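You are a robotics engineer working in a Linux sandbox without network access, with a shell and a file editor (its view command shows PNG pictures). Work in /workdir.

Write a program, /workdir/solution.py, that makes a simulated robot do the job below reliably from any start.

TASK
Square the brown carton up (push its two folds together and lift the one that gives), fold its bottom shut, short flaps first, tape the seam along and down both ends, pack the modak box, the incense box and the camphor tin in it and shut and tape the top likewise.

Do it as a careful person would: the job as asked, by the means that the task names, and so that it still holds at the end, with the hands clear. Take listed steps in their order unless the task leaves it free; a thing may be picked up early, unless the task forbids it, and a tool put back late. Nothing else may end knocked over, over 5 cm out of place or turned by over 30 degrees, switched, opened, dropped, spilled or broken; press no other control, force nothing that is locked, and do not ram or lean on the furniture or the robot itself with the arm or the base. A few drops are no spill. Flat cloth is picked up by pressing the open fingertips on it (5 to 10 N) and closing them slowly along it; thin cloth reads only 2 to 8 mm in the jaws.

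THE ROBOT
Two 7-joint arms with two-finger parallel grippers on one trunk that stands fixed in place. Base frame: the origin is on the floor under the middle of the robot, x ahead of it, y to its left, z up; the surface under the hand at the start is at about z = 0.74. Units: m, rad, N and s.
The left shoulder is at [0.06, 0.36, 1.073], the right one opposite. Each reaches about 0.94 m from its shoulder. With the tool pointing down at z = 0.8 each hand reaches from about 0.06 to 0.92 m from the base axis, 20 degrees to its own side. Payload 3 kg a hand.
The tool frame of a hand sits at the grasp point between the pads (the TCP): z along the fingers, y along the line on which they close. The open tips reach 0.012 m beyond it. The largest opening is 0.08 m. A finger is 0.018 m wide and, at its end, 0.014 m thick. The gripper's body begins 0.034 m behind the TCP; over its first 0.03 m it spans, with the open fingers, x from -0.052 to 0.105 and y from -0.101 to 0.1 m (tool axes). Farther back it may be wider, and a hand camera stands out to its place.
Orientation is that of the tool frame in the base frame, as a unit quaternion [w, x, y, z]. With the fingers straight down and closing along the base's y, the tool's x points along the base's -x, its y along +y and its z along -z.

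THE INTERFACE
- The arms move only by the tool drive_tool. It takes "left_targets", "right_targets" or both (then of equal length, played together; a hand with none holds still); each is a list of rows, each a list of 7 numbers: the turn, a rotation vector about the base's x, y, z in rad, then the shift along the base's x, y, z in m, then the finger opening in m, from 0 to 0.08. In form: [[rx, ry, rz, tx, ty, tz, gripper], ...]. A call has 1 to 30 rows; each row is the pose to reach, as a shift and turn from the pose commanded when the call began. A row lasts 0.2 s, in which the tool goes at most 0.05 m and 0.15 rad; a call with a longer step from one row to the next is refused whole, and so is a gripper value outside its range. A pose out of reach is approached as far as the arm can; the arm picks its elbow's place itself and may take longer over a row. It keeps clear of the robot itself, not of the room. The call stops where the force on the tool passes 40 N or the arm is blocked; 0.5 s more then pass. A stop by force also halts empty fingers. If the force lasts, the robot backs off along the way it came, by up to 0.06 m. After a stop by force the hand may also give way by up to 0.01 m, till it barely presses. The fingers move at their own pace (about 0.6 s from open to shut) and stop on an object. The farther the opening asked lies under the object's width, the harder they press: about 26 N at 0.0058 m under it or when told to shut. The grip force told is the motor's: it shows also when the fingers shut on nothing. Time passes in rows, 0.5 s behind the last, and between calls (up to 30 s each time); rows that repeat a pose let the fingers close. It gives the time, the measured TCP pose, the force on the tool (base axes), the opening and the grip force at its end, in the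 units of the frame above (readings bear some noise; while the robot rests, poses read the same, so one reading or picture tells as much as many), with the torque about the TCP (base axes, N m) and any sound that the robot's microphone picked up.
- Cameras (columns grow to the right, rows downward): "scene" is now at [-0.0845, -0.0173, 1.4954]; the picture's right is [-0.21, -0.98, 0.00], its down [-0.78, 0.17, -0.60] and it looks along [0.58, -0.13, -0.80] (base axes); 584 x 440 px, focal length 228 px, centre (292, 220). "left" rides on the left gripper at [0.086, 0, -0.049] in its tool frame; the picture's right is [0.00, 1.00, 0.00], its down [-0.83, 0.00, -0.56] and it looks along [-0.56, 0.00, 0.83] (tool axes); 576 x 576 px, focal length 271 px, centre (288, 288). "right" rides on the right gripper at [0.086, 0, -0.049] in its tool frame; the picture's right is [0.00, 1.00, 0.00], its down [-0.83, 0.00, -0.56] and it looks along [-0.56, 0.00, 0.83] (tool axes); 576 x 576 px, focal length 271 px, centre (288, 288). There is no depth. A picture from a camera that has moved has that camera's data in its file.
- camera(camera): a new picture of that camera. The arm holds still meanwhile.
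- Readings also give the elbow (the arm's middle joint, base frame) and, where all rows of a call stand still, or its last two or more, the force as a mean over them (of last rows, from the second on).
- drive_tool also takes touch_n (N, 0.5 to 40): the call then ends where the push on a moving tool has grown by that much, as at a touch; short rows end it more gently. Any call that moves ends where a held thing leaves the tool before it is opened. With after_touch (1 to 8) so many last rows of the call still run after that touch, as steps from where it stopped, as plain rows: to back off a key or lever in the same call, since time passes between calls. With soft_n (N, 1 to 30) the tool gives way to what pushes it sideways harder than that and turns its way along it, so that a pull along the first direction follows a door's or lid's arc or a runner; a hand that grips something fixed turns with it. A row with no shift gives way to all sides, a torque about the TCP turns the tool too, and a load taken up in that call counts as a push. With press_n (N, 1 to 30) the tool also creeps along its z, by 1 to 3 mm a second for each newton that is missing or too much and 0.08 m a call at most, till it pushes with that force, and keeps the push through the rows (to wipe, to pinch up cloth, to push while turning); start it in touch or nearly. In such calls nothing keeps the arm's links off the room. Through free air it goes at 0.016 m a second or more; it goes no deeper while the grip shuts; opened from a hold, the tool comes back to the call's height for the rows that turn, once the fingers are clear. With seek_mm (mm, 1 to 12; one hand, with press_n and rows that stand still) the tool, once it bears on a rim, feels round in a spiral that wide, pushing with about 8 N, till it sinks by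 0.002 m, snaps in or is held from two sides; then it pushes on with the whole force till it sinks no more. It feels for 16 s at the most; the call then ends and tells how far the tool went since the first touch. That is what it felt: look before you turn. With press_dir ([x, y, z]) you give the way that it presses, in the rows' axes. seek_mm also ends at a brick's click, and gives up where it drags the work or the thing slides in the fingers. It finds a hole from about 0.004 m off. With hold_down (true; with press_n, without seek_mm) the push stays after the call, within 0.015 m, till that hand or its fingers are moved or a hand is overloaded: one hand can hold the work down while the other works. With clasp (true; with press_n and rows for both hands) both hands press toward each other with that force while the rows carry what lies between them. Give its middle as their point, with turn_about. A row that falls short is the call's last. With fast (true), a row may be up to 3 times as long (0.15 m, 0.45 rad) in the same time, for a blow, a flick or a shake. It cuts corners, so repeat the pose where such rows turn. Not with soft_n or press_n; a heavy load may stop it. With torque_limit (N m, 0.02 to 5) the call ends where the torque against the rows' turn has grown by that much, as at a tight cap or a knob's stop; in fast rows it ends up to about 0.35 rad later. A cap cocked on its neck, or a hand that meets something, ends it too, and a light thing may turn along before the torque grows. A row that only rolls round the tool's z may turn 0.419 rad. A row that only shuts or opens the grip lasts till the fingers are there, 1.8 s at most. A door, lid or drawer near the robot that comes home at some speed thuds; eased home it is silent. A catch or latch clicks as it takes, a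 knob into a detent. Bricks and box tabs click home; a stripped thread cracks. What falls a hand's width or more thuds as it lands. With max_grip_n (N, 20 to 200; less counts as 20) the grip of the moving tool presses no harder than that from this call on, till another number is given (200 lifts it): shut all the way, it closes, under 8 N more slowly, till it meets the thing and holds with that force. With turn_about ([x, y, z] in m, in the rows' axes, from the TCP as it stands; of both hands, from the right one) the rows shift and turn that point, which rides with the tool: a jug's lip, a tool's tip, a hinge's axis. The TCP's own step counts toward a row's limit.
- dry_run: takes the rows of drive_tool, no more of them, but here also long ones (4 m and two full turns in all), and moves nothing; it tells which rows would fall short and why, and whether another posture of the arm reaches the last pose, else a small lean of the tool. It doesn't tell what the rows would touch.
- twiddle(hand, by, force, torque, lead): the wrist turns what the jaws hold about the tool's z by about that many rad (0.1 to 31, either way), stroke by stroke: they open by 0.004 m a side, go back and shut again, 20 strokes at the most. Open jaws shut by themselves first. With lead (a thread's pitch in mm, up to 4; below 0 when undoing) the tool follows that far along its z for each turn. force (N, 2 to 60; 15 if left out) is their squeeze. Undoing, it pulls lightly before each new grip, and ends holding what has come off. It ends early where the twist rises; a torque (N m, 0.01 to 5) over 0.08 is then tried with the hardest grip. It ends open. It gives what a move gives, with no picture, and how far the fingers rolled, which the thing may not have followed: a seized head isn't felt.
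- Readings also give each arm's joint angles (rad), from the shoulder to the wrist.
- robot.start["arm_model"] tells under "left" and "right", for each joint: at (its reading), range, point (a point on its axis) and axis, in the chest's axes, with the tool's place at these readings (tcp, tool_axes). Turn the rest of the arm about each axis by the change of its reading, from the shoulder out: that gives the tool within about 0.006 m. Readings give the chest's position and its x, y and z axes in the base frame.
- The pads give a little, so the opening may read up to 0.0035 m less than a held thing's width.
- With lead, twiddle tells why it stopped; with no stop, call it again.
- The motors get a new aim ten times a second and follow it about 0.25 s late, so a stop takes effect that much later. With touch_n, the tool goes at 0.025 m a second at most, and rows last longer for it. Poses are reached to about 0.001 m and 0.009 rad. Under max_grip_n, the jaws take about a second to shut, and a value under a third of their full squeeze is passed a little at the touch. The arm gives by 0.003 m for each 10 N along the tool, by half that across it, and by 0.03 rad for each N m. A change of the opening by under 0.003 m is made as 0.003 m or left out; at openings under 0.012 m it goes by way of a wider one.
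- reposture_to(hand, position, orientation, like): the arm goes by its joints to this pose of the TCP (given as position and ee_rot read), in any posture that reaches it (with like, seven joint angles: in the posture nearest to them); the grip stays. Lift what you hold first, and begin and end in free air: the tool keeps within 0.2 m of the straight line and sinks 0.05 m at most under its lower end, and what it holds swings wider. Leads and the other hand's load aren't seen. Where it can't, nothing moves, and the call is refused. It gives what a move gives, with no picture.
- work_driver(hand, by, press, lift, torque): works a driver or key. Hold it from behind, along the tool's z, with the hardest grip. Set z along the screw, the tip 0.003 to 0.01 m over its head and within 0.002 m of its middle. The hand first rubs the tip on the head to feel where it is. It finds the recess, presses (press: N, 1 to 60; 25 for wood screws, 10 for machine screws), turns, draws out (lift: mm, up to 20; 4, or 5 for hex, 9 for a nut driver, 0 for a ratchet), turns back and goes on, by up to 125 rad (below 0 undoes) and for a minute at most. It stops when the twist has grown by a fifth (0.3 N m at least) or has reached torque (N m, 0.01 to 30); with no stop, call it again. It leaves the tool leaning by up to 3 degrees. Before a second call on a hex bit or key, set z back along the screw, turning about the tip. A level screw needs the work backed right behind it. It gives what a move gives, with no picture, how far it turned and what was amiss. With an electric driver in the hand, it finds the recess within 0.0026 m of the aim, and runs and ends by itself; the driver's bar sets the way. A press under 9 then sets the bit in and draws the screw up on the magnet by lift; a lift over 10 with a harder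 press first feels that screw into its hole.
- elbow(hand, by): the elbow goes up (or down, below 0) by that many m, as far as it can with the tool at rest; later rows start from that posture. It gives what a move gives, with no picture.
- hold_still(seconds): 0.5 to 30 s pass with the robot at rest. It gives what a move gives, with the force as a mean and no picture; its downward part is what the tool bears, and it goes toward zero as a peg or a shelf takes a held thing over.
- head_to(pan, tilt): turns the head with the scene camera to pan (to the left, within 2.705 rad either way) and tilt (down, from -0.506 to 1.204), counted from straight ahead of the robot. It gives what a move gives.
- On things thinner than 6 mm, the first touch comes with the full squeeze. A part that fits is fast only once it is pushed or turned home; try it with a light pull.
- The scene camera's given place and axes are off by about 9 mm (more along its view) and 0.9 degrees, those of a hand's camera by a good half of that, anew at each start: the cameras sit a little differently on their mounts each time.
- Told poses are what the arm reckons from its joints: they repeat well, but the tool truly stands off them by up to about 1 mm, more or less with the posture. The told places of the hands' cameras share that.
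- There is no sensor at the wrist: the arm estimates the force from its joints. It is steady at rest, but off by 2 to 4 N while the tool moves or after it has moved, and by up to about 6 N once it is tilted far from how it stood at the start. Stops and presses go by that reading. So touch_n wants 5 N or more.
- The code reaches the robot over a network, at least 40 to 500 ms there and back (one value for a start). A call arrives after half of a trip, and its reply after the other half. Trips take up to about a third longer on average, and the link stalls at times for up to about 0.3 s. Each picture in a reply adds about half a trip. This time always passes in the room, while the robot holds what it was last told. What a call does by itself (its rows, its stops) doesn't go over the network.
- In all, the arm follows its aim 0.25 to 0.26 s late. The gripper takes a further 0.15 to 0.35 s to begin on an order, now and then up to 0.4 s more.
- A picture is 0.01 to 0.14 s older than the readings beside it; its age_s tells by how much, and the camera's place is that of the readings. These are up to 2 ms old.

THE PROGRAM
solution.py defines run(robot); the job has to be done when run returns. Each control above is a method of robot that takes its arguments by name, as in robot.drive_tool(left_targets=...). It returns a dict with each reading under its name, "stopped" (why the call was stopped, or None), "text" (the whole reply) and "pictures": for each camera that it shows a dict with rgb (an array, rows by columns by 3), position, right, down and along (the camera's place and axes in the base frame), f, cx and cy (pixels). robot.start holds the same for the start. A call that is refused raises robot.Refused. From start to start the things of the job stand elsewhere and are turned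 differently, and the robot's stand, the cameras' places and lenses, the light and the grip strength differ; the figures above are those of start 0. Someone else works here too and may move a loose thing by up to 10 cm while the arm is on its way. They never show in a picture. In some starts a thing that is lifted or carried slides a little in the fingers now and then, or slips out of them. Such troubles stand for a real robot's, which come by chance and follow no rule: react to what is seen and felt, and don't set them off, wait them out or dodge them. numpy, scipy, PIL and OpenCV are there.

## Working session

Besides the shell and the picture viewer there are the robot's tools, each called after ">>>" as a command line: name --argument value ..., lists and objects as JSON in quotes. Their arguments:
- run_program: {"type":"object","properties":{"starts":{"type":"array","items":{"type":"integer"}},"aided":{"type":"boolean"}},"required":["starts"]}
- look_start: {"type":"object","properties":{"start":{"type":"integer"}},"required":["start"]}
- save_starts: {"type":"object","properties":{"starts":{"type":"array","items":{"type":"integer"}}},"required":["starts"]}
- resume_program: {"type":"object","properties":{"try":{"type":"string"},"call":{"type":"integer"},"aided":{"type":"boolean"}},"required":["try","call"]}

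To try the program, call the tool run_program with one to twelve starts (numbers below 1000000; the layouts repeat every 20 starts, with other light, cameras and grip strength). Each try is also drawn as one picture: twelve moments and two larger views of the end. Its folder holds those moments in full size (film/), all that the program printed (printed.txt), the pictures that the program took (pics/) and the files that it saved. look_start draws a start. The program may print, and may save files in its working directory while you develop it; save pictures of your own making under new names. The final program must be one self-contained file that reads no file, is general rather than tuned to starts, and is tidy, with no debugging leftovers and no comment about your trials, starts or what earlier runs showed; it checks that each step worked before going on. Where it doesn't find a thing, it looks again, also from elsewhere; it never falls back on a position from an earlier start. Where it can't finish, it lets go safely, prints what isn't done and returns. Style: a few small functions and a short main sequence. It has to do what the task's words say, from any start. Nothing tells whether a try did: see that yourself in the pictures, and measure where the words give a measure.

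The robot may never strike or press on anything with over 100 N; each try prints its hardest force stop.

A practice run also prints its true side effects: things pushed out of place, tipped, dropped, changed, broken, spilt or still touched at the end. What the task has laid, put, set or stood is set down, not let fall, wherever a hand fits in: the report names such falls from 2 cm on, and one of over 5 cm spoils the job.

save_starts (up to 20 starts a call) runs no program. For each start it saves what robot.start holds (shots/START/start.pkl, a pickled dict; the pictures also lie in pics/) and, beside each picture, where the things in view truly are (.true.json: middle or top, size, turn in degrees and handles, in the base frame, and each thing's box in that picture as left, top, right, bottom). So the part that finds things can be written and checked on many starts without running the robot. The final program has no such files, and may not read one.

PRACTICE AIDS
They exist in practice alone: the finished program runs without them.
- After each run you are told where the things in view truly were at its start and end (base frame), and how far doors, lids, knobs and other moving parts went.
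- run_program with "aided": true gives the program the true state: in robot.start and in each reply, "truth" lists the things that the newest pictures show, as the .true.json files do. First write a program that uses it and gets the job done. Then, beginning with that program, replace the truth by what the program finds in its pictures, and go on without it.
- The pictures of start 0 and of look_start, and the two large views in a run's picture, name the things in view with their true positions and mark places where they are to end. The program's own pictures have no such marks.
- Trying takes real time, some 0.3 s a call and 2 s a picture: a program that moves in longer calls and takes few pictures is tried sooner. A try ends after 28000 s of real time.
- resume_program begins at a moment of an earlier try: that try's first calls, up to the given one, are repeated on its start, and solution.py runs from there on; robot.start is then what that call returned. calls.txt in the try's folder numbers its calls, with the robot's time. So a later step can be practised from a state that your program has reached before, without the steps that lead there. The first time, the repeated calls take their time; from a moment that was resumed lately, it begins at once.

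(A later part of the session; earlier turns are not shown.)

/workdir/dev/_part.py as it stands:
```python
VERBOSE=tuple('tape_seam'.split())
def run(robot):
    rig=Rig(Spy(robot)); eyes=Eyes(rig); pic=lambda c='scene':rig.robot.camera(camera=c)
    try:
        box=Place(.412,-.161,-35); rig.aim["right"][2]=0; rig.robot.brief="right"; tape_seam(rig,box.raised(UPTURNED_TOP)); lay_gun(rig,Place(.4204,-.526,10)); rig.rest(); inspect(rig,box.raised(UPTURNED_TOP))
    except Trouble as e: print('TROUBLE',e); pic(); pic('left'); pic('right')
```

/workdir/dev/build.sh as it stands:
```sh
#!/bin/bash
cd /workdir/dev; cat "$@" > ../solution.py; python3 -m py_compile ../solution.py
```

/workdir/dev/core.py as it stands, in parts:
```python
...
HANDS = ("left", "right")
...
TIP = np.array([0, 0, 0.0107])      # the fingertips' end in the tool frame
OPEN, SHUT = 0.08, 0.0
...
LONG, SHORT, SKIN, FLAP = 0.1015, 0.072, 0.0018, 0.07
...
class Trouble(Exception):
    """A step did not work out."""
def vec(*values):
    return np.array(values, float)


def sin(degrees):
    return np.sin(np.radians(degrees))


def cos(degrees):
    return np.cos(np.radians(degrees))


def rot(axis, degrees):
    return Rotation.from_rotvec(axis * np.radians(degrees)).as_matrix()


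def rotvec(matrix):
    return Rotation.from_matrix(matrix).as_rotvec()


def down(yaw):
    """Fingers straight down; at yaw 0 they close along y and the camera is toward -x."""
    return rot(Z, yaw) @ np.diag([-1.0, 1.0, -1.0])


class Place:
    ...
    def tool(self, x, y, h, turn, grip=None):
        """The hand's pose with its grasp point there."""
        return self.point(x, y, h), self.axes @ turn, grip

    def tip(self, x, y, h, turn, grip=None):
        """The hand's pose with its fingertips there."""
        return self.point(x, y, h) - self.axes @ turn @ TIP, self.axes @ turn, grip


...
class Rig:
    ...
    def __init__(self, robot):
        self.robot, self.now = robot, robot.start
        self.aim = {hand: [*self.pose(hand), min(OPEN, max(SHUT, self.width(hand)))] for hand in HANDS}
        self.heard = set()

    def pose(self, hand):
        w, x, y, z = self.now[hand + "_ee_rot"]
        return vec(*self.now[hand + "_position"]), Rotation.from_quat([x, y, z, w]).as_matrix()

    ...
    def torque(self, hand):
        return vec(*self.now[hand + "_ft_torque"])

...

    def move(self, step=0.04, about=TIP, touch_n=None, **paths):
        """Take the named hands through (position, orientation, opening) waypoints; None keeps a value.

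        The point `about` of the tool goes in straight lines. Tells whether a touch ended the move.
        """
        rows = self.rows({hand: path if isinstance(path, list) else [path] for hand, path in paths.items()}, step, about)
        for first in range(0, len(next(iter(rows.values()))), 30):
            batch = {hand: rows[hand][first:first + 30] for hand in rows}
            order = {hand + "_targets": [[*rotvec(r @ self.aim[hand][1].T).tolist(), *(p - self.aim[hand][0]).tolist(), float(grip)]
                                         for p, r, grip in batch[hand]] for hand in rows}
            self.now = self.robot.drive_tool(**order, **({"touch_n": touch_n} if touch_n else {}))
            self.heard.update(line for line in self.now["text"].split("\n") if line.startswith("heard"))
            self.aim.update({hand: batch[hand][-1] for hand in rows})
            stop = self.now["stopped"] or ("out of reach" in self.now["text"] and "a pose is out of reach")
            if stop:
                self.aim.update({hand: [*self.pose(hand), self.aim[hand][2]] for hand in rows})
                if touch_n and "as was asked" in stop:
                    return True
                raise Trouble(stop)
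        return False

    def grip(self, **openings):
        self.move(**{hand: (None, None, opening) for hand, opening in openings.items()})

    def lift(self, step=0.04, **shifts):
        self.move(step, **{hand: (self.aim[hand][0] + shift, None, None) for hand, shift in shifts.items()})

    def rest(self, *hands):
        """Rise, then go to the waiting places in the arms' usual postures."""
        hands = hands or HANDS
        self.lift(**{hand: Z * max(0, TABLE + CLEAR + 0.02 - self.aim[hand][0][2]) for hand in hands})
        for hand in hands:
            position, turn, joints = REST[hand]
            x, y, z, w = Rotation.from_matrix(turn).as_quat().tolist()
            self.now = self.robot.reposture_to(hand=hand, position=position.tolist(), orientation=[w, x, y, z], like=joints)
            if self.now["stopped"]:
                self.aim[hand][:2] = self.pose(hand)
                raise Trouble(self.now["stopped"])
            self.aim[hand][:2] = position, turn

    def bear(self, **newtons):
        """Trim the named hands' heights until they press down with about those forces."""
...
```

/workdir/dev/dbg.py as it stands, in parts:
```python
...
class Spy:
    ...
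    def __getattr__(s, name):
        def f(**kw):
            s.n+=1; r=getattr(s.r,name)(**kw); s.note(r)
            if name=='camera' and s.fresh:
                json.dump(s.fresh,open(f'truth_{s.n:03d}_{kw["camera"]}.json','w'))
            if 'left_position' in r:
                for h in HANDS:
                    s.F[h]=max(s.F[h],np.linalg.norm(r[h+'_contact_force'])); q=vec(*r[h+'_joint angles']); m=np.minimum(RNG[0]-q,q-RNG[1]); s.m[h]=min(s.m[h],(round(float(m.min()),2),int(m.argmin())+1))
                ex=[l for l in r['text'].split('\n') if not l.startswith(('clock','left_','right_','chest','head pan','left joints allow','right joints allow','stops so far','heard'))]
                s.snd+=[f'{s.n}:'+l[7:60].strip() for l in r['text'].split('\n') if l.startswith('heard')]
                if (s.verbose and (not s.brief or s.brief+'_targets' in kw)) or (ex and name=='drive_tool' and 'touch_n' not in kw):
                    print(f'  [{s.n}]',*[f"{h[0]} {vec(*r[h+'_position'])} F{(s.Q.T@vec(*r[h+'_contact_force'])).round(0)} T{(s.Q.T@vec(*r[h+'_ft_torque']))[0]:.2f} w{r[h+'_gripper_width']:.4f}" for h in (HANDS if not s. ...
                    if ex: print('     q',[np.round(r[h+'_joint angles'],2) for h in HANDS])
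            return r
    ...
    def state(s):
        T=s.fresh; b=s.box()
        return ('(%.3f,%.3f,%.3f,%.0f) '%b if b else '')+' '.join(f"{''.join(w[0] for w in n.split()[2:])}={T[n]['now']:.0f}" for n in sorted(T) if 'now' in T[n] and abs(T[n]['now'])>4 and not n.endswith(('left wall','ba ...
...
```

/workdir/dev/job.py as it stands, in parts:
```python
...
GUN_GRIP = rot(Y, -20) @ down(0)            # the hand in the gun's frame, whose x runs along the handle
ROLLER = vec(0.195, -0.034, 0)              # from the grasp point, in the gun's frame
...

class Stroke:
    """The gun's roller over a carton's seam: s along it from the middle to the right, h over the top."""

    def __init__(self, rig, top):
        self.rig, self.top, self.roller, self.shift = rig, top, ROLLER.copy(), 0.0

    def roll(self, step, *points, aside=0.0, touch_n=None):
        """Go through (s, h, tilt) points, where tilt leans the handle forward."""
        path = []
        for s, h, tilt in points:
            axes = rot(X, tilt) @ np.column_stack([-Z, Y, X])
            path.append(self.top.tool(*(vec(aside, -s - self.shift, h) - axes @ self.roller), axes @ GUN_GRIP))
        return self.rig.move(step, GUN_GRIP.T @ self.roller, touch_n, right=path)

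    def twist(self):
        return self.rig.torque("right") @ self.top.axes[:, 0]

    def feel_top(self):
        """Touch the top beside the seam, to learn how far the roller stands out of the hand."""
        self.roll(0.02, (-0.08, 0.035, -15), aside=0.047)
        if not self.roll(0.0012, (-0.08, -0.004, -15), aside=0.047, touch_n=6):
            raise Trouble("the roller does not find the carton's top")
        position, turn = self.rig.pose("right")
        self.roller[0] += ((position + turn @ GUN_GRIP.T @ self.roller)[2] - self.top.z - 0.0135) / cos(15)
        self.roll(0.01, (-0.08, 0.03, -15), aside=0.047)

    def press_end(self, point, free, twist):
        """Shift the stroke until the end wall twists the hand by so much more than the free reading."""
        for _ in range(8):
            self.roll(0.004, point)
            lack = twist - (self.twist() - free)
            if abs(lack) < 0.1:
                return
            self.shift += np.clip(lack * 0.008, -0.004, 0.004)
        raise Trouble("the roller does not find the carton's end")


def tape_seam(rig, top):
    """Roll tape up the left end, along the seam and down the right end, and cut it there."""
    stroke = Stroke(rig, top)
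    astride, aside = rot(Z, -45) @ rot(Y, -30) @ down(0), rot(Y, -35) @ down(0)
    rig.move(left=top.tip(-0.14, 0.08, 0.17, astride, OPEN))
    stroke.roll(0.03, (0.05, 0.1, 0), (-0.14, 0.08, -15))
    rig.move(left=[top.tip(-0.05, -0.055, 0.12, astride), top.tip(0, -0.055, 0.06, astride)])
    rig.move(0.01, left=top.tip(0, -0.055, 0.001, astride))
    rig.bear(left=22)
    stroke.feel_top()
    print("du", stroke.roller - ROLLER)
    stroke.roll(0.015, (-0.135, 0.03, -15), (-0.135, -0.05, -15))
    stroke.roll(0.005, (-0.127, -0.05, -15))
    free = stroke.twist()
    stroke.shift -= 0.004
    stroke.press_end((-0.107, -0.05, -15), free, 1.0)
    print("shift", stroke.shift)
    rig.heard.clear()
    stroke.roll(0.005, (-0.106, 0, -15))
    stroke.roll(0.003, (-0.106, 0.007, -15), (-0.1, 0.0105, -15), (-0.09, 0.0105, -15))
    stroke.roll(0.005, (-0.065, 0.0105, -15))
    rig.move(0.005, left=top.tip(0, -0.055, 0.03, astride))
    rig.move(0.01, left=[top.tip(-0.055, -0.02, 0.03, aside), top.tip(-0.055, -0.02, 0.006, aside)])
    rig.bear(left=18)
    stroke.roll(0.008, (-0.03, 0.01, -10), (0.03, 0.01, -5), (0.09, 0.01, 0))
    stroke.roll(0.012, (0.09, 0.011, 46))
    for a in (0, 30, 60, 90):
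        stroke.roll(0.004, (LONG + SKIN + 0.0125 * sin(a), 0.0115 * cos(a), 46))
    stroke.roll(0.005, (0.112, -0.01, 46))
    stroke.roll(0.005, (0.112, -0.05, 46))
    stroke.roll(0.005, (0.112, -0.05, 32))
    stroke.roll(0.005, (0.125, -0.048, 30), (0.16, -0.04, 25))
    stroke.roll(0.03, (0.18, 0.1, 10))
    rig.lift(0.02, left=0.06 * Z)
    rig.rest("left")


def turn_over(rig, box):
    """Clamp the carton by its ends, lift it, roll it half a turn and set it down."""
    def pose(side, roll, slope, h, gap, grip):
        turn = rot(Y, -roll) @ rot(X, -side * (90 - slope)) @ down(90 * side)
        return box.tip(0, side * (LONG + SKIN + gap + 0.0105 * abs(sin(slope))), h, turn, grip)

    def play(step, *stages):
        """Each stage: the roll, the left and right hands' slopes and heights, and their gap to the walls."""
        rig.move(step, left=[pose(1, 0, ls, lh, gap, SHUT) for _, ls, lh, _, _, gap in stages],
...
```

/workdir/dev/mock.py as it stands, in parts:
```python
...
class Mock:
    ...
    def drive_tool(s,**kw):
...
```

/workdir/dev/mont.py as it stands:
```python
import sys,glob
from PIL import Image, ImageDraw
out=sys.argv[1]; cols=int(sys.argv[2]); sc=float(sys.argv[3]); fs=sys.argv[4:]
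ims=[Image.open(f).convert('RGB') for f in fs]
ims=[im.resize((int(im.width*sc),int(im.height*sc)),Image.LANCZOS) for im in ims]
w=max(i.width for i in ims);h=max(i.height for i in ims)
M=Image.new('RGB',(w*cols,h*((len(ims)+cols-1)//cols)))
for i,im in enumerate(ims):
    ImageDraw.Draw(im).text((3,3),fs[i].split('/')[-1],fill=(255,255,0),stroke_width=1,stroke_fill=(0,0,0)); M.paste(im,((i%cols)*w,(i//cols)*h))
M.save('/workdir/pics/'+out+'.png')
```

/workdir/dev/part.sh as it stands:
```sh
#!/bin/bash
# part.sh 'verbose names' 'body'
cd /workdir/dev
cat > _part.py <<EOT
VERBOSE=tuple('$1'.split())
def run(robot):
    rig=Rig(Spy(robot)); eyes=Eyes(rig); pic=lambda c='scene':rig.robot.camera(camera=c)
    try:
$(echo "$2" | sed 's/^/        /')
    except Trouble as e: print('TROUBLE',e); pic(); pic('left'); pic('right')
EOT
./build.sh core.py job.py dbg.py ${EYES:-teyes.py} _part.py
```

View /workdir/runs/055_start15/film.png

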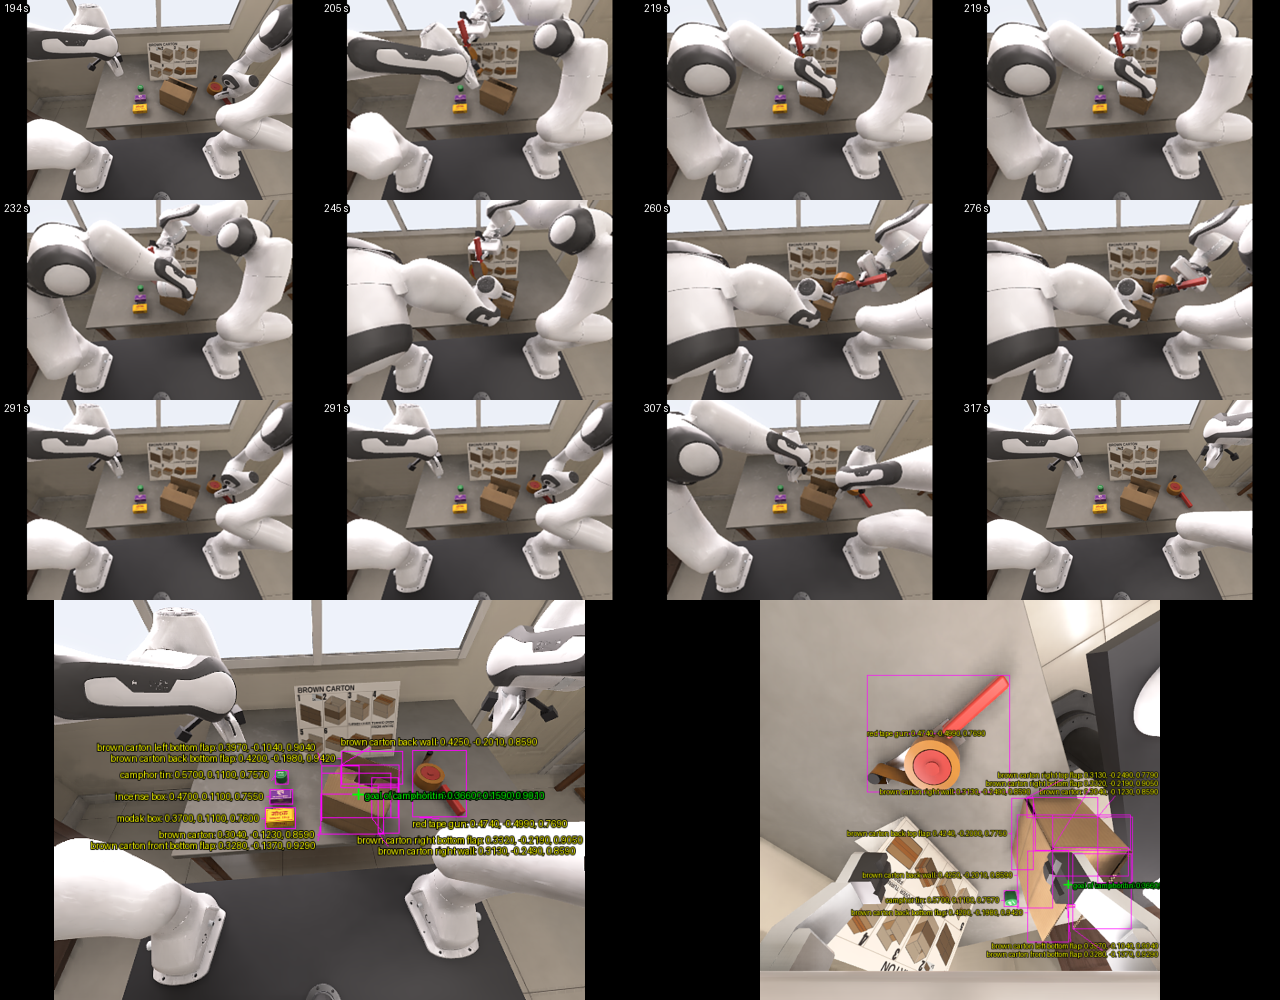

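```bash
cd /workdir; cat runs/049_start15/printed.txt | cut -c1-220 | head -60
```

```text
layout 15
slide 4-11 F10/11 (0.418,-0.082,0.813,0) 
square_up 15-24 F27/25 (0.417,-0.118,0.813,0) 
stand_upt 26-33 F15/2 (0.478,-0.102,0.901,0) 
set_squar 33-40 F10/13 r(0.12, 4) (0.453,-0.145,0.901,1) 
   box 0.453 -0.145 1.0 (goal 0.450 -0.150 0.0)
fold_shor 44-48 F7/5 (0.452,-0.146,0.859,1) lbf=56 rbf=54 rw=88
fold_long 48-64 F11/17 (0.443,-0.154,0.859,-1) bbf=44 fbf=53 lbf=89 rbf=88 rw=87
   box 0.443 -0.154 -1.0 (goal 0.453 -0.145 1.0)
slide 68-73 F12/13 (0.415,-0.159,0.859,-35) bbf=50 fbf=53 lbf=89 rbf=88
   box 0.415 -0.159 -35.0 (goal 0.415 -0.160 -33.0)
take_gun 78-82 F2/5 (0.415,-0.159,0.859,-35) bbf=50 fbf=53 lbf=89 rbf=88 rw=88
tape_seam 82-106 F21/18 l(0.12, 1) (0.414,-0.158,0.859,-35) bbf=90 fbf=90 lbf=90 rbf=90 rw=87 91:rip 92:rip 97:rip, rip, rip, rip, rip 100:rip, rip 101:snap
lay_gun 106-110 F3/6 (0.414,-0.158,0.859,-35) bbf=90 fbf=90 lbf=90 rbf=90 rw=87
   box 0.414 -0.158 -35.0 (goal 0.415 -0.159 -35.0)
slide 114-120 F11/13 (0.450,-0.149,0.859,-1) bbf=90 fbf=90 rbf=90 rw=87
   box 0.450 -0.149 -1.0 (goal 0.450 -0.150 0.0)
turn_over 124-135 F12/11 (0.457,-0.148,0.790,-3) bbf=90 fbf=90 lbf=90
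   box 0.457 -0.148 -3.0 (goal 0.450 -0.149 -1.0)
spread_lo 139-143 F10/11 (0.456,-0.147,0.790,-2) btf=-48 ftf=-50 lbf=90 rw=87
pack 147-155 F17/3 (0.455,-0.147,0.790,-2) btf=-48 fbf=90 ftf=-50 lbf=90 rbf=90 rw=87
pack 158-166 F18/2 (0.455,-0.147,0.790,-2) btf=-48 fbf=90 ftf=-50 lbf=90 rw=87
pack 169-177 F19/2 l(0.13, 7) (0.455,-0.147,0.790,-2) btf=-48 fbf=90 ftf=-50 lbf=90 rw=87
   box 0.455 -0.147 -2.0 (goal 0.457 -0.148 -3.0)
fold_shor 180-184 F7/11 (0.455,-0.146,0.790,-3) btf=-48 fbf=90 ftf=-49 lbf=90 ltf=55 rtf=53 rw=87
fold_long 184-199 F11/19 (0.445,-0.153,0.790,-2) btf=50 fbf=90 ftf=41 lbf=90 ltf=88 rtf=89 rw=87
   box 0.445 -0.153 -2.0 (goal 0.455 -0.147 -2.0)
slide 203-208 F14/14 (0.415,-0.160,0.790,-34) btf=50 ftf=47 ltf=88 rtf=89
   box 0.415 -0.160 -34.0 (goal 0.415 -0.160 -33.0)
take_gun 213-217 F3/4 (0.415,-0.160,0.790,-34) btf=50 ftf=47 ltf=88 rtf=89 rw=87
tape_seam 217-239 F21/19 (0.415,-0.160,0.790,-34) btf=90 ftf=90 ltf=90 rtf=90 rw=87 227:rip 230:rip, rip, rip, rip, rip 233:rip, rip, snap, rip 234:snap
lay_gun 239-243 F2/7 (0.415,-0.160,0.790,-34) btf=90 ftf=90 ltf=90 rtf=90 rw=87
   box 0.413 -0.163 -33.8 (goal 0.415 -0.160 -34.0)
```

```bash
cd /workdir/dev; python3 - <<'E'
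import re
s=open('job.py').read()
a=s.index('    stroke.feel_top()\n'); b=s.index('def turn_over')
s=s[:a]+'''    stroke.feel_top()
    print("du", stroke.roller - ROLLER)
    stroke.roll(0.015, (-0.145, 0.03, -15), (-0.145, -0.05, -15))
    stroke.roll(0.005, (-0.122, -0.05, -15))
    free = stroke.twist()
    stroke.press_end((-0.109, -0.05, -15), free, 0.9)
    print("shift", stroke.shift)
    stroke.roll(0.005, (-0.106, 0.005, -15))
    stroke.roll(0.003, (-0.105, 0.014, -15))
    stroke.roll(0.005, (-0.098, 0.0145, -8), (-0.098, 0.0125, 10))
    stroke.roll(0.005, (-0.088, 0.012, 10))
    rig.move(0.005, left=top.tip(0, -0.055, 0.03, astride))
    rig.move(0.01, left=[top.tip(-0.055, -0.02, 0.03, aside), top.tip(-0.055, -0.02, 0.006, aside)])
    rig.bear(left=18)
    stroke.roll(0.008, (-0.07, 0.011, 25), (-0.03, 0.009, 46))
    stroke.roll(0.008, (0.095, 0.009, 46))
    for a in (0, 30, 60, 90):
        stroke.roll(0.004, (LONG + SKIN + 0.0125 * sin(a), 0.0115 * cos(a), 46))
    stroke.roll(0.005, (0.112, -0.01, 46))
    stroke.roll(0.005, (0.112, -0.05, 46))
    stroke.roll(0.005, (0.112, -0.05, 32))
    stroke.roll(0.005, (0.125, -0.048, 30), (0.16, -0.04, 25))
    stroke.roll(0.03, (0.18, 0.1, 10))
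    rig.lift(0.02, left=0.06 * Z)
    rig.rest("left")


'''+s[b:]
open('job.py','w').write(s)
s=open('dbg.py').read()
s=s.replace("(s.verbose and (not s.brief or s.brief+'_targets' in kw))","(s.verbose and name=='drive_tool')").replace("for h in (HANDS if not s.brief else [s.brief]) ],s.state()[:0 if s.brief else 99]","for h in (HANDS if not s.brief else [h for h in HANDS if h+'_targets' in kw]) ],s.state()[:44]")
open('dbg.py','w').write(s)
E
./part.sh 'tape_seam' 'box=Place(.412,-.161,-35); rig.aim["right"][2]=0; rig.robot.brief="right"; tape_seam(rig,box.raised(UPTURNED_TOP)); lay_gun(rig,Place(.4204,-.526,10)); rig.rest(); inspect(rig,box.raised(UPTURNED_TOP))'
```

```text
(no output)
```

>>> resume_program --try "049_start15" --call 82 --aided true

```text
start 15: the program ran to its end; ended at 320 s after 54 calls; force stops 0; side effects: none; picture: runs/056_start15/film.png
truly, at the start (base frame, m): modak box middle [0.37, 0.11, 0.76], turned -90.0 degrees; brown carton inside top [0.417, -0.13, 0.813], turned -90.0 degrees; incense box middle [0.47, 0.11, 0.755], turned -90.0 degrees; camphor tin middle [0.57, 0.11, 0.757], turned -90.0 degrees; carton leaflet middle [0.76, -0.18, 0.873], turned -90.0 degrees; brown carton back top flap middle [0.543, -0.27, 0.751], turned to 0.0 degrees (shut 90.0, open 0.0); brown carton back wall middle [0.46, -0.27, 0.751], turned to 178.0 degrees (shut 90.0, open 0.0); brown carton front top flap middle [0.543, -0.13, 0.742], turned to 0.0 degrees (shut 90.0, open 0.0); red tape gun middle [0.47, -0.5, 0.769], turned 10.0 degrees; brown carton left top flap middle [0.539, -0.1, 0.748], turned to 0.0 degrees (shut 90.0, open 0.0); brown carton back bottom flap middle [0.376, -0.27, 0.751], turned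 to 0.0 degrees (shut 90.0, open 0.0); brown carton left wall middle [0.46, -0.1, 0.748], turned to 2.0 degrees (shut 90.0, open 0.0); brown carton front bottom flap middle [0.376, -0.13, 0.742], turned to 0.0 degrees (shut 90.0, open 0.0); brown carton left bottom flap middle [0.38, -0.1, 0.748], turned to 0.0 degrees (shut 90.0, open 0.0)
truly, at the end (base frame, m): brown carton middle [0.352, -0.121, 0.859], turned -125.0 degrees; modak box middle [0.37, 0.11, 0.76], turned -90.0 degrees; brown carton inside top [0.411, -0.162, 0.901], turned -125.0 degrees; incense box middle [0.47, 0.11, 0.755], turned -90.0 degrees; camphor tin middle [0.57, 0.11, 0.757], turned -90.0 degrees; red tape gun middle [0.471, -0.5, 0.769], turned 11.0 degrees; brown carton right bottom flap middle [0.373, -0.218, 0.903], turned to 89.6 degrees (shut 90.0, open 0.0); brown carton right wall middle [0.351, -0.247, 0.859], turned to 88.3 degrees (shut 90.0, open 0.0); brown carton left bottom flap middle [0.447, -0.109, 0.903], turned to 89.6 degrees (shut 90.0, open 0.0); brown carton left wall middle [0.468, -0.08, 0.859], turned to 88.3 degrees (shut 90.0, open 0.0); brown carton back bottom flap middle [0.438, -0.186, 0.907], turned to 89.5 degrees (shut 90.0, open 0.0); brown carton front bottom flap middle [0.381, -0.141, 0.908], turned to 89.2 degrees (shut 90.0, open 0.0); brown carton back wall middle [0.467, -0.207, 0.859], turned to 91.7 degrees (shut 90.0, open 0.0); brown carton right top flap middle [0.352, -0.247, 0.779], turned to 0.9 degrees (shut 90.0, open 0.0); brown carton left top flap middle [0.469, -0.08, 0.779], turned to -1.2 degrees (shut 90.0, open 0.0); brown carton back top flap middle [0.467, -0.206, 0.775], turned to 1.3 degrees (shut 90.0, open 0.0)
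truly, parts that move: brown carton back top flap turns from 90 (shut) to 0 (open) degrees: 0 at the start, 0 to 1.3 on the way, 1.3 at the end; brown carton back wall turns from 90 (shut) to 0 (open) degrees: 178 at the start, 91.7 to 178 on the way, 91.7 at the end; brown carton front top flap turns from 90 (shut) to 0 (open) degrees: 0 at the start, 0 to 2.5 on the way, 0.8 at the end; brown carton left top flap turns from 90 (shut) to 0 (open) degrees: 0 at the start, -1.3 to 0 on the way, -1.2 at the end; brown carton back bottom flap turns from 90 (shut) to 0 (open) degrees: 0 at the start, 0 to 90.3 on the way, 89.5 at the end; brown carton left wall turns from 90 (shut) to 0 (open) degrees: 2 at the start, 2 to 88.3 on the way, 88.3 at the end; brown carton front bottom flap turns from 90 (shut) to 0 (open) degrees: 0 at the start, 0 to 90.3 on the way, 89.2 at the end; brown carton left bottom flap turns from 90 (shut) to 0 (open) degrees: 0 at the start, 0 to 90 on the way, 89.6 at the end
[-2.  3.  1.] T0.26 w0.0220 (0.409,-0.164,0.859,-35) bbf=86 fbf=88 lbf=9  rip
  [19] r [ 0.458 -0.097  1.12 ] F[-3. -0.  3.] T0.18 w0.0220 (0.409,-0.164,0.859,-35) bbf=89 fbf=89 lbf=9 
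  [20] l [ 0.381 -0.201  0.957] F[-1. -2. -1.] T0.08 w0.0801 (0.409,-0.164,0.859,-35) bbf=89 fbf=89 lbf=9 
  [21] l [ 0.352 -0.143  0.933] F[-1. -2.  1.] T0.12 w0.0801 (0.409,-0.164,0.859,-35) bbf=90 fbf=89 lbf=9 
  [22] l [ 0.352 -0.143  0.928] F[-1. -2.  2.] T0.14 w0.0801 (0.409,-0.164,0.859,-35) bbf=90 fbf=89 lbf=9 
  [23] l [ 0.352 -0.143  0.924] F[-1. -1.  1.] T0.12 w0.0801 (0.409,-0.164,0.859,-35) bbf=90 fbf=89 lbf=9 
  [24] l [ 0.352 -0.143  0.924] F[-2.  0. 10.] T0.13 w0.0801 (0.410,-0.164,0.859,-35) bbf=90 fbf=89 lbf=9 
  [25] l [ 0.353 -0.143  0.924] F[-2.  2. 16.] T0.17 w0.0801 (0.410,-0.164,0.859,-35) bbf=90 fbf=89 lbf=9 
  [26] r [ 0.357 -0.24   1.077] F[-3. -0.  0.] T0.54 w0.0220 (0.410,-0.165,0.859,-35) bbf=90 fbf=89 lbf=9  rip, rip, rip, rip
  [27] r [ 0.285 -0.343  1.077] F[-3.  1.  2.] T0.36 w0.0220 (0.410,-0.165,0.859,-35) bbf=90 fbf=89 lbf=9  rip, rip, rip
  [28] r [ 0.28  -0.349  1.079] F[-3.  0. -6.] T-0.28 w0.0220 (0.410,-0.165,0.859,-35) bbf=90 fbf=89 lbf=9 
  [29] r [ 0.276 -0.354  1.078] F[-1. -0. -5.] T-0.37 w0.0220 (0.410,-0.165,0.859,-35) bbf=90 fbf=89 lbf=9 
  [30] r [ 0.274 -0.358  1.073] F[-2. -1. -5.] T-0.37 w0.0220 (0.410,-0.165,0.859,-35) bbf=90 fbf=89 lbf=9 
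  [31] r [ 0.272 -0.36   1.067] F[-2. -1. -5.] T-0.36 w0.0220 (0.410,-0.165,0.859,-35) bbf=90 fbf=89 lbf=9 
  [32] r [ 0.275 -0.357  1.058] F[-2. -1. -6.] T-0.48 w0.0220 (0.410,-0.165,0.859,-35) bbf=90 fbf=89 lbf=9 
  [33] r [ 0.274 -0.357  1.018] F[-3. -1. -5.] T-0.45 w0.0220 (0.410,-0.165,0.859,-35) bbf=90 fbf=89 lbf=9 
  [34] r [ 0.298 -0.322  1.042] F[-3. -5. -3.] T-1.05 w0.0220 (0.410,-0.165,0.859,-35) bbf=90 fbf=89 lbf=9  snap
  [35] r [ 0.285 -0.342  1.059] F[-3. -1. -6.] T-0.16 w0.0220 (0.410,-0.165,0.859,-35) bbf=90 fbf=89 lbf=9 
  [36] r [ 0.303 -0.316  1.206] F[-3. -1. -5.] T-0.15 w0.0220 (0.410,-0.165,0.859,-35) bbf=90 fbf=89 lbf=9 
  [37] l [ 0.352 -0.143  0.978] F[ 1. -1. -0.] T0.06 w0.0801 (0.409,-0.164,0.859,-35) bbf=90 fbf=89 lbf=9 
  [38] l [ 0.353 -0.143  1.06 ] F[-1.  0. -0.] T0.05 w0.0801 (0.409,-0.164,0.859,-35) bbf=90 fbf=89 lbf=9 
tape_seam 0-39 F21/8 l(0.07, 1) (0.409,-0.164,0.859,-35) bbf=90 fbf=89 lbf=90 rbf=90 rw=88 16:rip, rip 18:rip 26:rip, rip, rip, rip 27:rip, rip, rip 34:snap
lay_gun 39-43 F3/3 (0.409,-0.164,0.859,-35) bbf=90 fbf=89 lbf=90 rbf=90 rw=88
```

```bash
cd /workdir; head -24 runs/056_start15/printed.txt | cut -c1-150; ls runs/056_start15/pics; python3 dev/mont.py a 2 1 runs/056_start15/pics/*left.png runs/056_start15/pics/*right.png
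```

```text
  [1] l [ 0.342 -0.01   1.087] F[-0. -0. -1.] T-0.10 w0.0801 (0.412,-0.162,0.859,-35) bbf=50 fbf=53 lbf=8 
  [2] r [0.541 0.022 1.166] F[-1. -0. -6.] T0.02 w0.0220 (0.412,-0.162,0.859,-35) bbf=50 fbf=53 lbf=8 
  [3] l [ 0.379 -0.201  0.977] F[-1. -1.  2.] T-0.01 w0.0801 (0.412,-0.162,0.859,-35) bbf=50 fbf=53 lbf=8 
  [4] l [ 0.381 -0.201  0.924] F[-1.  1. 13.] T-0.12 w0.0794 (0.411,-0.161,0.859,-35) bbf=90 fbf=90 lbf=9 
  [5] l [ 0.381 -0.202  0.924] F[ 0. -2. 16.] T-0.07 w0.0794 (0.411,-0.161,0.859,-35) bbf=90 fbf=90 lbf=9 
  [6] l [ 0.381 -0.201  0.924] F[ 0. -1. 21.] T-0.08 w0.0794 (0.411,-0.161,0.859,-35) bbf=90 fbf=90 lbf=9 
  [7] r [ 0.545 -0.053  1.121] F[-3. -0. -5.] T0.00 w0.0220 (0.411,-0.161,0.859,-35) bbf=90 fbf=90 lbf=9 
  [8] r [ 0.545 -0.053  1.101] F[-3.  0. -1.] T-0.23 w0.0220 (0.411,-0.161,0.859,-35) bbf=88 fbf=87 lbf=9 stopped in row 21 (right hand): the force on
     q [array([ 0.9 ,  0.37,  0.2 ,  2.15,  0.64,  0.15, -0.93]), array([-0.1 ,  0.62,  0.5 ,  1.42,  0.68,  1.96,  1.25])]
  [9] r [ 0.544 -0.054  1.118] F[-2.  1. -6.] T-0.00 w0.0220 (0.412,-0.162,0.859,-35) bbf=86 fbf=86 lbf=9 
du [0.002 0.    0.   ]
  [10] r [0.544 0.027 1.038] F[-2. -0. -5.] T-0.06 w0.0220 (0.412,-0.162,0.859,-35) bbf=86 fbf=86 lbf=9 
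  [11] r [0.53  0.007 1.038] F[-2.  0. -4.] T0.12 w0.0220 (0.412,-0.162,0.859,-35) bbf=86 fbf=86 lbf=9 
  [12] r [ 0.523 -0.003  1.038] F[-4.  2. -4.] T0.30 w0.0220 (0.412,-0.162,0.859,-35) bbf=86 fbf=86 lbf=9 
  [13] r [ 0.521 -0.005  1.038] F[-3.  4. -4.] T0.65 w0.0220 (0.411,-0.162,0.859,-35) bbf=86 fbf=86 lbf=9 
  [14] r [ 0.52  -0.007  1.039] F[-3.  7. -3.] T0.88 w0.0220 (0.411,-0.163,0.859,-35) bbf=86 fbf=86 lbf=9 
  [15] r [ 0.519 -0.008  1.038] F[-4.  7. -3.] T0.95 w0.0220 (0.411,-0.163,0.859,-35) bbf=86 fbf=86 lbf=9 
shift 0.008044966130234131
  [16] r [ 0.518 -0.011  1.094] F[-2.  5. -1.] T0.90 w0.0220 (0.410,-0.163,0.859,-35) bbf=86 fbf=85 lbf=9  rip, rip
  [17] r [ 0.516 -0.012  1.103] F[-3.  3. -4.] T0.45 w0.0220 (0.410,-0.163,0.859,-35) bbf=86 fbf=85 lbf=9 
  [18] r [ 0.463 -0.088  1.12 ] F[-2.  3.  1.] T0.26 w0.0220 (0.409,-0.164,0.859,-35) bbf=86 fbf=88 lbf=9  rip
  [19] r [ 0.458 -0.097  1.12 ] F[-3. -0.  3.] T0.18 w0.0220 (0.409,-0.164,0.859,-35) bbf=89 fbf=89 lbf=9 
  [20] l [ 0.381 -0.201  0.957] F[-1. -2. -1.] T0.08 w0.0801 (0.409,-0.164,0.859,-35) bbf=89 fbf=89 lbf=9 
  [21] l [ 0.352 -0.143  0.933] F[-1. -2.  1.] T0.12 w0.0801 (0.409,-0.164,0.859,-35) bbf=90 fbf=89 lbf=9 
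166_left.json
166_left.png
167_right.json
167_right.png
```

View /workdir/pics/a.png

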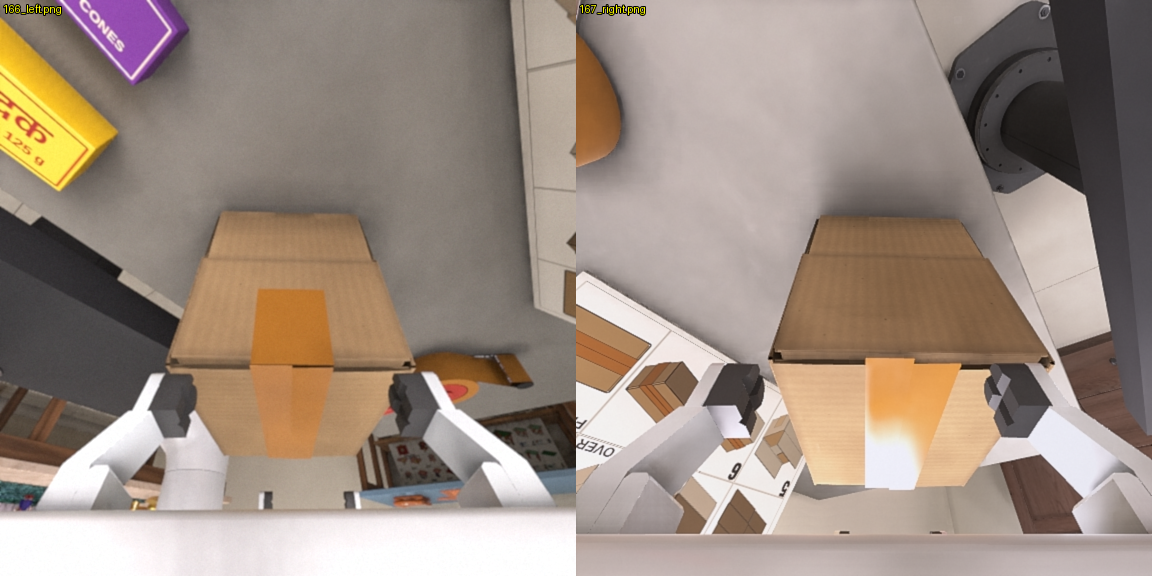

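```bash
cd /workdir/dev; python3 - <<'E'
s=open('job.py').read()
a=s.index('class Stroke'); b=s.index('def turn_over')
s=s[:a]+'''class Stroke:
    """The gun's roller over a carton's seam: s along it from the middle to the right, h over the top."""

    def __init__(self, rig, top):
        self.rig, self.top, self.offset = rig, top, np.zeros(3)

    def roll(self, step, *points):
        """Go through (s, h, tilt) points, where tilt leans the handle forward."""
        path = []
        for s, h, tilt in points:
            axes = rot(X, tilt) @ np.column_stack([-Z, Y, X])
            path.append(self.top.tool(*(vec(0, -s, h) + self.offset - axes @ ROLLER), axes @ GUN_GRIP))
        self.rig.move(step, GUN_GRIP.T @ ROLLER, right=path)

    def twist(self):
        return self.rig.torque("right") @ self.top.axes[:, 0]

    def press(self, point, inward, twist):
        """From free air, shift the stroke inward until the card twists the hand by so much."""
        free = self.twist()
        self.offset -= 0.002 * inward
        for _ in range(9):
            self.roll(0.003, point)
            lack = abs(twist) - np.sign(twist) * (self.twist() - free)
            if abs(lack) < 0.12:
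                print("   offset", self.offset * 1000)
                return
            self.offset += inward * np.clip(lack * 0.007, -0.003, 0.003)
        raise Trouble("the roller does not find the carton")


def tape_seam(rig, top):
    """Roll tape up the left end, along the seam and down the right end, and cut it there."""
    stroke = Stroke(rig, top)
    astride, aside = rot(Z, -45) @ rot(Y, -30) @ down(0), rot(Y, -35) @ down(0)
    rig.move(left=top.tip(-0.14, 0.08, 0.17, astride, OPEN))
    stroke.roll(0.03, (0.05, 0.1, 0), (-0.14, 0.08, -15), (-0.145, -0.05, -15))
    rig.move(left=[top.tip(-0.05, -0.055, 0.12, astride), top.tip(0, -0.055, 0.06, astride)])
    rig.move(0.01, left=top.tip(0, -0.055, 0.001, astride))
    rig.bear(left=22)
    stroke.roll(0.005, (-0.122, -0.05, -15))
    stroke.press((-0.107, -0.05, -15), -Y, 0.85)
    stroke.roll(0.005, (-0.106, 0.005, -15))
    stroke.roll(0.003, (-0.106, 0.027, -15), (-0.098, 0.027, -15), (-0.098, 0.02, -15))
    stroke.press((-0.098, 0.0105, -15), -Z, -0.6)
    stroke.roll(0.005, (-0.075, 0.0105, -15))
    rig.move(0.005, left=top.tip(0, -0.055, 0.03, astride))
    rig.move(0.01, left=[top.tip(-0.055, -0.02, 0.03, aside), top.tip(-0.055, -0.02, 0.004, aside)])
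    rig.bear(left=20)
    stroke.roll(0.008, (-0.05, 0.011, 10), (-0.01, 0.009, 46))
    stroke.roll(0.008, (0.1, 0.009, 46))
    stroke.roll(0.005, (0.135, 0.012, 46), (0.135, -0.005, 46), (0.123, -0.005, 46))
    stroke.press((0.11, -0.005, 46), Y, -0.7)
    stroke.roll(0.005, (0.11, -0.052, 46))
    stroke.roll(0.005, (0.112, -0.052, 32))
    stroke.roll(0.005, (0.125, -0.048, 30), (0.16, -0.04, 25))
    stroke.roll(0.03, (0.18, 0.1, 10))
    rig.lift(0.02, left=0.06 * Z)
    rig.rest("left")


'''+s[b:]
open('job.py','w').write(s)
s=open('core.py').read()
a=s.index('    def move('); b=s.index('    def grip(')
s=s[:a]+'''    def move(self, step=0.04, about=TIP, **paths):
        """Take the named hands through (position, orientation, opening) waypoints; None keeps a value.

        The point `about` of the tool goes in straight lines.
        """
        rows = self.rows({hand: path if isinstance(path, list) else [path] for hand, path in paths.items()}, step, about)
        for first in range(0, len(next(iter(rows.values()))), 30):
            batch = {hand: rows[hand][first:first + 30] for hand in rows}
            order = {hand + "_targets": [[*rotvec(r @ self.aim[hand][1].T).tolist(), *(p - self.aim[hand][0]).tolist(), float(grip)]
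                                         for p, r, grip in batch[hand]] for hand in rows}
            self.now = self.robot.drive_tool(**order)
            self.aim.update({hand: batch[hand][-1] for hand in rows})
            self.take_in()

    def take_in(self):
        """Note the last reply's sounds, and raise if the move fell short."""
        for line in self.now["text"].split("\\n"):
            if line.startswith("heard"):
                self.heard += line.partition(":")[2].replace(",", " ").split()
        stop = self.now["stopped"] or ("out of reach" in self.now["text"] and "a pose is out of reach")
        if stop:
            self.aim = {hand: [*self.pose(hand), self.aim[hand][2]] for hand in HANDS}
            raise Trouble(stop)

'''+s[b:]
s=s.replace('''            if self.now["stopped"]:
                self.aim[hand][:2] = self.pose(hand)
                raise Trouble(self.now["stopped"])
            self.aim[hand][:2] = position, turn
''','''            self.aim[hand][:2] = position, turn
            self.take_in()
''').replace('self.heard = set()','self.heard = []')
open('core.py','w').write(s)
s=open('dbg.py').read()
s=s.replace("s.state()[:44]","s.state()[:38]")
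open('dbg.py','w').write(s)
E
./part.sh 'tape_seam' 'box=Place(.412,-.161,-35); rig.aim["right"][2]=0; rig.robot.brief="right"; tape_seam(rig,box.raised(UPTURNED_TOP)); lay_gun(rig,Place(.4204,-.526,10)); rig.rest(); inspect(rig,box.raised(UPTURNED_TOP))'
```

```text
(no output)
```

>>> resume_program --try "049_start15" --call 82 --aided true

```text
start 15: the program ran to its end; ended at 303 s after 44 calls; force stops 0; side effects: none; picture: runs/057_start15/film.png
truly, at the start (base frame, m): modak box middle [0.37, 0.11, 0.76], turned -90.0 degrees; brown carton inside top [0.417, -0.13, 0.813], turned -90.0 degrees; incense box middle [0.47, 0.11, 0.755], turned -90.0 degrees; camphor tin middle [0.57, 0.11, 0.757], turned -90.0 degrees; carton leaflet middle [0.76, -0.18, 0.873], turned -90.0 degrees; brown carton back top flap middle [0.543, -0.27, 0.751], turned to 0.0 degrees (shut 90.0, open 0.0); brown carton back wall middle [0.46, -0.27, 0.751], turned to 178.0 degrees (shut 90.0, open 0.0); brown carton front top flap middle [0.543, -0.13, 0.742], turned to 0.0 degrees (shut 90.0, open 0.0); red tape gun middle [0.47, -0.5, 0.769], turned 10.0 degrees; brown carton left top flap middle [0.539, -0.1, 0.748], turned to 0.0 degrees (shut 90.0, open 0.0); brown carton back bottom flap middle [0.376, -0.27, 0.751], turned to 0.0 degrees (shut 90.0, open 0.0); brown carton left wall middle [0.46, -0.1, 0.748], turned to 2.0 degrees (shut 90.0, open 0.0); brown carton front bottom flap middle [0.376, -0.13, 0.742], turned to 0.0 degrees (shut 90.0, open 0.0); brown carton left bottom flap middle [0.38, -0.1, 0.748], turned to 0.0 degrees (shut 90.0, open 0.0)
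truly, at the end (base frame, m): brown carton middle [0.356, -0.117, 0.859], turned -125.0 degrees; modak box middle [0.37, 0.11, 0.76], turned -90.0 degrees; brown carton inside top [0.415, -0.158, 0.901], turned -125.0 degrees; incense box middle [0.47, 0.11, 0.755], turned -90.0 degrees; camphor tin middle [0.57, 0.11, 0.757], turned -90.0 degrees; red tape gun middle [0.472, -0.5, 0.769], turned 10.0 degrees; brown carton right bottom flap middle [0.376, -0.216, 0.903], turned to 89.9 degrees (shut 90.0, open 0.0); brown carton left bottom flap middle [0.45, -0.106, 0.903], turned to 89.9 degrees (shut 90.0, open 0.0); brown carton left wall middle [0.472, -0.078, 0.859], turned to 87.4 degrees (shut 90.0, open 0.0); brown carton right wall middle [0.355, -0.244, 0.859], turned to 87.4 degrees (shut 90.0, open 0.0); brown carton back bottom flap middle [0.441, -0.184, 0.907], turned to 90.2 degrees (shut 90.0, open 0.0); brown carton front bottom flap middle [0.385, -0.138, 0.907], turned to 90.3 degrees (shut 90.0, open 0.0); brown carton back wall middle [0.47, -0.205, 0.859], turned to 92.6 degrees (shut 90.0, open 0.0); brown carton left top flap middle [0.472, -0.077, 0.779], turned to -1.2 degrees (shut 90.0, open 0.0); brown carton right top flap middle [0.355, -0.244, 0.779], turned to 0.9 degrees (shut 90.0, open 0.0); brown carton back top flap middle [0.47, -0.204, 0.775], turned to 1.1 degrees (shut 90.0, open 0.0)
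truly, parts that move: brown carton back top flap turns from 90 (shut) to 0 (open) degrees: 0 at the start, 0 to 1.1 on the way, 1.1 at the end; brown carton back wall turns from 90 (shut) to 0 (open) degrees: 178 at the start, 92.5 to 178 on the way, 92.6 at the end; brown carton front top flap turns from 90 (shut) to 0 (open) degrees: 0 at the start, 0 to 2.1 on the way, 1 at the end; brown carton left top flap turns from 90 (shut) to 0 (open) degrees: 0 at the start, -1.3 to 0 on the way, -1.2 at the end; brown carton back bottom flap turns from 90 (shut) to 0 (open) degrees: 0 at the start, 0 to 90.3 on the way, 90.2 at the end; brown carton left wall turns from 90 (shut) to 0 (open) degrees: 2 at the start, 2 to 87.5 on the way, 87.4 at the end; brown carton front bottom flap turns from 90 (shut) to 0 (open) degrees: 0 at the start, 0 to 90.3 on the way, 90.3 at the end; brown carton left bottom flap turns from 90 (shut) to 0 (open) degrees: 0 at the start, 0 to 90 on the way, 89.9 at the end
.037] F[-4.  4. -4.] T0.61 w0.0220 (0.412,-0.162,0.859,-35) bbf=90 fbf=90 
  [9] r [ 0.522 -0.003  1.037] F[-4.  5. -4.] T0.79 w0.0220 (0.412,-0.162,0.859,-35) bbf=90 fbf=90 
   offset [0.    0.104 0.   ]
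  [10] r [ 0.521 -0.004  1.093] F[-1.  3. -3.] T0.56 w0.0220 (0.412,-0.162,0.859,-35) bbf=90 fbf=90  rip, rip
  [11] r [ 0.516 -0.011  1.106] F[-4. -0. -4.] T0.03 w0.0220 (0.412,-0.162,0.859,-35) bbf=90 fbf=90 
  [12] r [ 0.517 -0.012  1.1  ] F[-4.  2.  2.] T-0.45 w0.0220 (0.412,-0.162,0.859,-35) bbf=90 fbf=90 
  [13] r [ 0.516 -0.012  1.099] F[-3.  2.  2.] T-0.52 w0.0220 (0.412,-0.162,0.859,-35) bbf=90 fbf=90 
   offset [0.    0.104 1.143]
  [14] r [ 0.503 -0.03   1.099] F[-4.  0.  4.] T-0.51 w0.0220 (0.412,-0.162,0.859,-35) bbf=90 fbf=90  rip
  [15] l [ 0.38  -0.2    0.946] F[-1. -1. -0.] T-0.01 w0.0801 (0.412,-0.162,0.859,-35) bbf=90 fbf=90 
  [16] l [ 0.35  -0.143  0.924] F[-0. -1. 13.] T0.05 w0.0801 (0.413,-0.162,0.859,-35) bbf=90 fbf=90 
  [17] l [ 0.35  -0.143  0.923] F[-1. -1. 18.] T0.07 w0.0801 (0.413,-0.162,0.859,-35) bbf=90 fbf=90 
  [18] r [ 0.371 -0.22   1.094] F[-3. -0.  1.] T0.46 w0.0220 (0.413,-0.162,0.859,-35) bbf=90 fbf=90  rip, rip, rip
  [19] r [ 0.351 -0.248  1.078] F[-3.  0.  2.] T0.47 w0.0220 (0.413,-0.162,0.859,-35) bbf=90 fbf=90  rip
  [20] r [ 0.288 -0.338  1.078] F[-3. -0.  2.] T0.47 w0.0220 (0.413,-0.163,0.859,-35) bbf=90 fbf=90  rip, rip
  [21] r [ 0.275 -0.356  1.062] F[-3. -0. -5.] T-0.31 w0.0220 (0.413,-0.163,0.859,-35) bbf=90 fbf=90 
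  [22] r [ 0.281 -0.349  1.063] F[-3. -6. -4.] T-1.01 w0.0220 (0.413,-0.163,0.859,-35) bbf=90 fbf=90  rip
   offset [ 0.    -1.896  1.143]
  [23] r [ 0.28  -0.348  1.015] F[-3. -4. -4.] T-0.96 w0.0220 (0.413,-0.162,0.859,-35) bbf=90 fbf=90  rip
  [24] r [ 0.303 -0.317  1.04 ] F[ -4. -10.   0.] T-1.05 w0.0220 (0.414,-0.162,0.859,-35) bbf=90 fbf=90  snap
  [25] r [ 0.29  -0.336  1.058] F[-2. -0. -4.] T-0.22 w0.0220 (0.414,-0.162,0.859,-35) bbf=90 fbf=90 
  [26] r [ 0.307 -0.309  1.206] F[-2. -2. -5.] T-0.07 w0.0220 (0.414,-0.162,0.859,-35) bbf=90 fbf=90 
  [27] l [ 0.35  -0.143  0.977] F[ 0. -1. -0.] T0.17 w0.0801 (0.413,-0.161,0.859,-35) bbf=90 fbf=90 
  [28] l [ 0.35  -0.142  1.05 ] F[-1. -1.  0.] T0.13 w0.0801 (0.413,-0.161,0.859,-35) bbf=90 fbf=90 
tape_seam 0-29 F21/10 l(0.11, 1) (0.413,-0.161,0.859,-35) bbf=90 fbf=90 lbf=90 rbf=90 rw=87 10:rip, rip 14:rip 18:rip, rip, rip 19:rip 20:rip, rip 22:rip 23:rip 24:snap
lay_gun 29-33 F3/6 (0.413,-0.161,0.859,-35) bbf=90 fbf=90 lbf=90 rbf=90 rw=87
```

```bash
cd /workdir; r=$(ls -d runs/* | tail -1); head -22 $r/printed.txt | cut -c1-150; python3 dev/mont.py a 2 .7 $r/pics/*left.png $r/pics/*right.png
```

```text
  [1] l [ 0.343 -0.01   1.086] F[-1. -0.  0.] T-0.04 w0.0801 (0.412,-0.162,0.859,-35) bbf=50 fbf=53 
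  [2] r [0.543 0.026 1.036] F[-2. -1. -5.] T-0.01 w0.0220 (0.412,-0.162,0.859,-35) bbf=50 fbf=53 
  [3] l [ 0.379 -0.201  0.977] F[-1. -1.  2.] T-0.01 w0.0801 (0.412,-0.162,0.859,-35) bbf=50 fbf=53 
  [4] l [ 0.381 -0.201  0.924] F[-1.  1. 13.] T-0.09 w0.0794 (0.412,-0.162,0.859,-35) bbf=90 fbf=90 
  [5] l [ 0.381 -0.201  0.924] F[-1. -1. 16.] T-0.14 w0.0794 (0.412,-0.162,0.859,-35) bbf=90 fbf=90 
  [6] l [ 0.381 -0.202  0.923] F[-1. -1. 21.] T-0.17 w0.0794 (0.412,-0.162,0.859,-35) bbf=90 fbf=90 
  [7] r [0.53  0.008 1.036] F[-2. -0. -4.] T0.03 w0.0220 (0.412,-0.162,0.859,-35) bbf=90 fbf=90 
  [8] r [ 0.523 -0.002  1.037] F[-4.  4. -4.] T0.61 w0.0220 (0.412,-0.162,0.859,-35) bbf=90 fbf=90 
  [9] r [ 0.522 -0.003  1.037] F[-4.  5. -4.] T0.79 w0.0220 (0.412,-0.162,0.859,-35) bbf=90 fbf=90 
   offset [0.    0.104 0.   ]
  [10] r [ 0.521 -0.004  1.093] F[-1.  3. -3.] T0.56 w0.0220 (0.412,-0.162,0.859,-35) bbf=90 fbf=90  rip, rip
  [11] r [ 0.516 -0.011  1.106] F[-4. -0. -4.] T0.03 w0.0220 (0.412,-0.162,0.859,-35) bbf=90 fbf=90 
  [12] r [ 0.517 -0.012  1.1  ] F[-4.  2.  2.] T-0.45 w0.0220 (0.412,-0.162,0.859,-35) bbf=90 fbf=90 
  [13] r [ 0.516 -0.012  1.099] F[-3.  2.  2.] T-0.52 w0.0220 (0.412,-0.162,0.859,-35) bbf=90 fbf=90 
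   offset [0.    0.104 1.143]
  [14] r [ 0.503 -0.03   1.099] F[-4.  0.  4.] T-0.51 w0.0220 (0.412,-0.162,0.859,-35) bbf=90 fbf=90  rip
  [15] l [ 0.38  -0.2    0.946] F[-1. -1. -0.] T-0.01 w0.0801 (0.412,-0.162,0.859,-35) bbf=90 fbf=90 
  [16] l [ 0.35  -0.143  0.924] F[-0. -1. 13.] T0.05 w0.0801 (0.413,-0.162,0.859,-35) bbf=90 fbf=90 
  [17] l [ 0.35  -0.143  0.923] F[-1. -1. 18.] T0.07 w0.0801 (0.413,-0.162,0.859,-35) bbf=90 fbf=90 
  [18] r [ 0.371 -0.22   1.094] F[-3. -0.  1.] T0.46 w0.0220 (0.413,-0.162,0.859,-35) bbf=90 fbf=90  rip, rip, rip
  [19] r [ 0.351 -0.248  1.078] F[-3.  0.  2.] T0.47 w0.0220 (0.413,-0.162,0.859,-35) bbf=90 fbf=90  rip
  [20] r [ 0.288 -0.338  1.078] F[-3. -0.  2.] T0.47 w0.0220 (0.413,-0.163,0.859,-35) bbf=90 fbf=90  rip, rip
```

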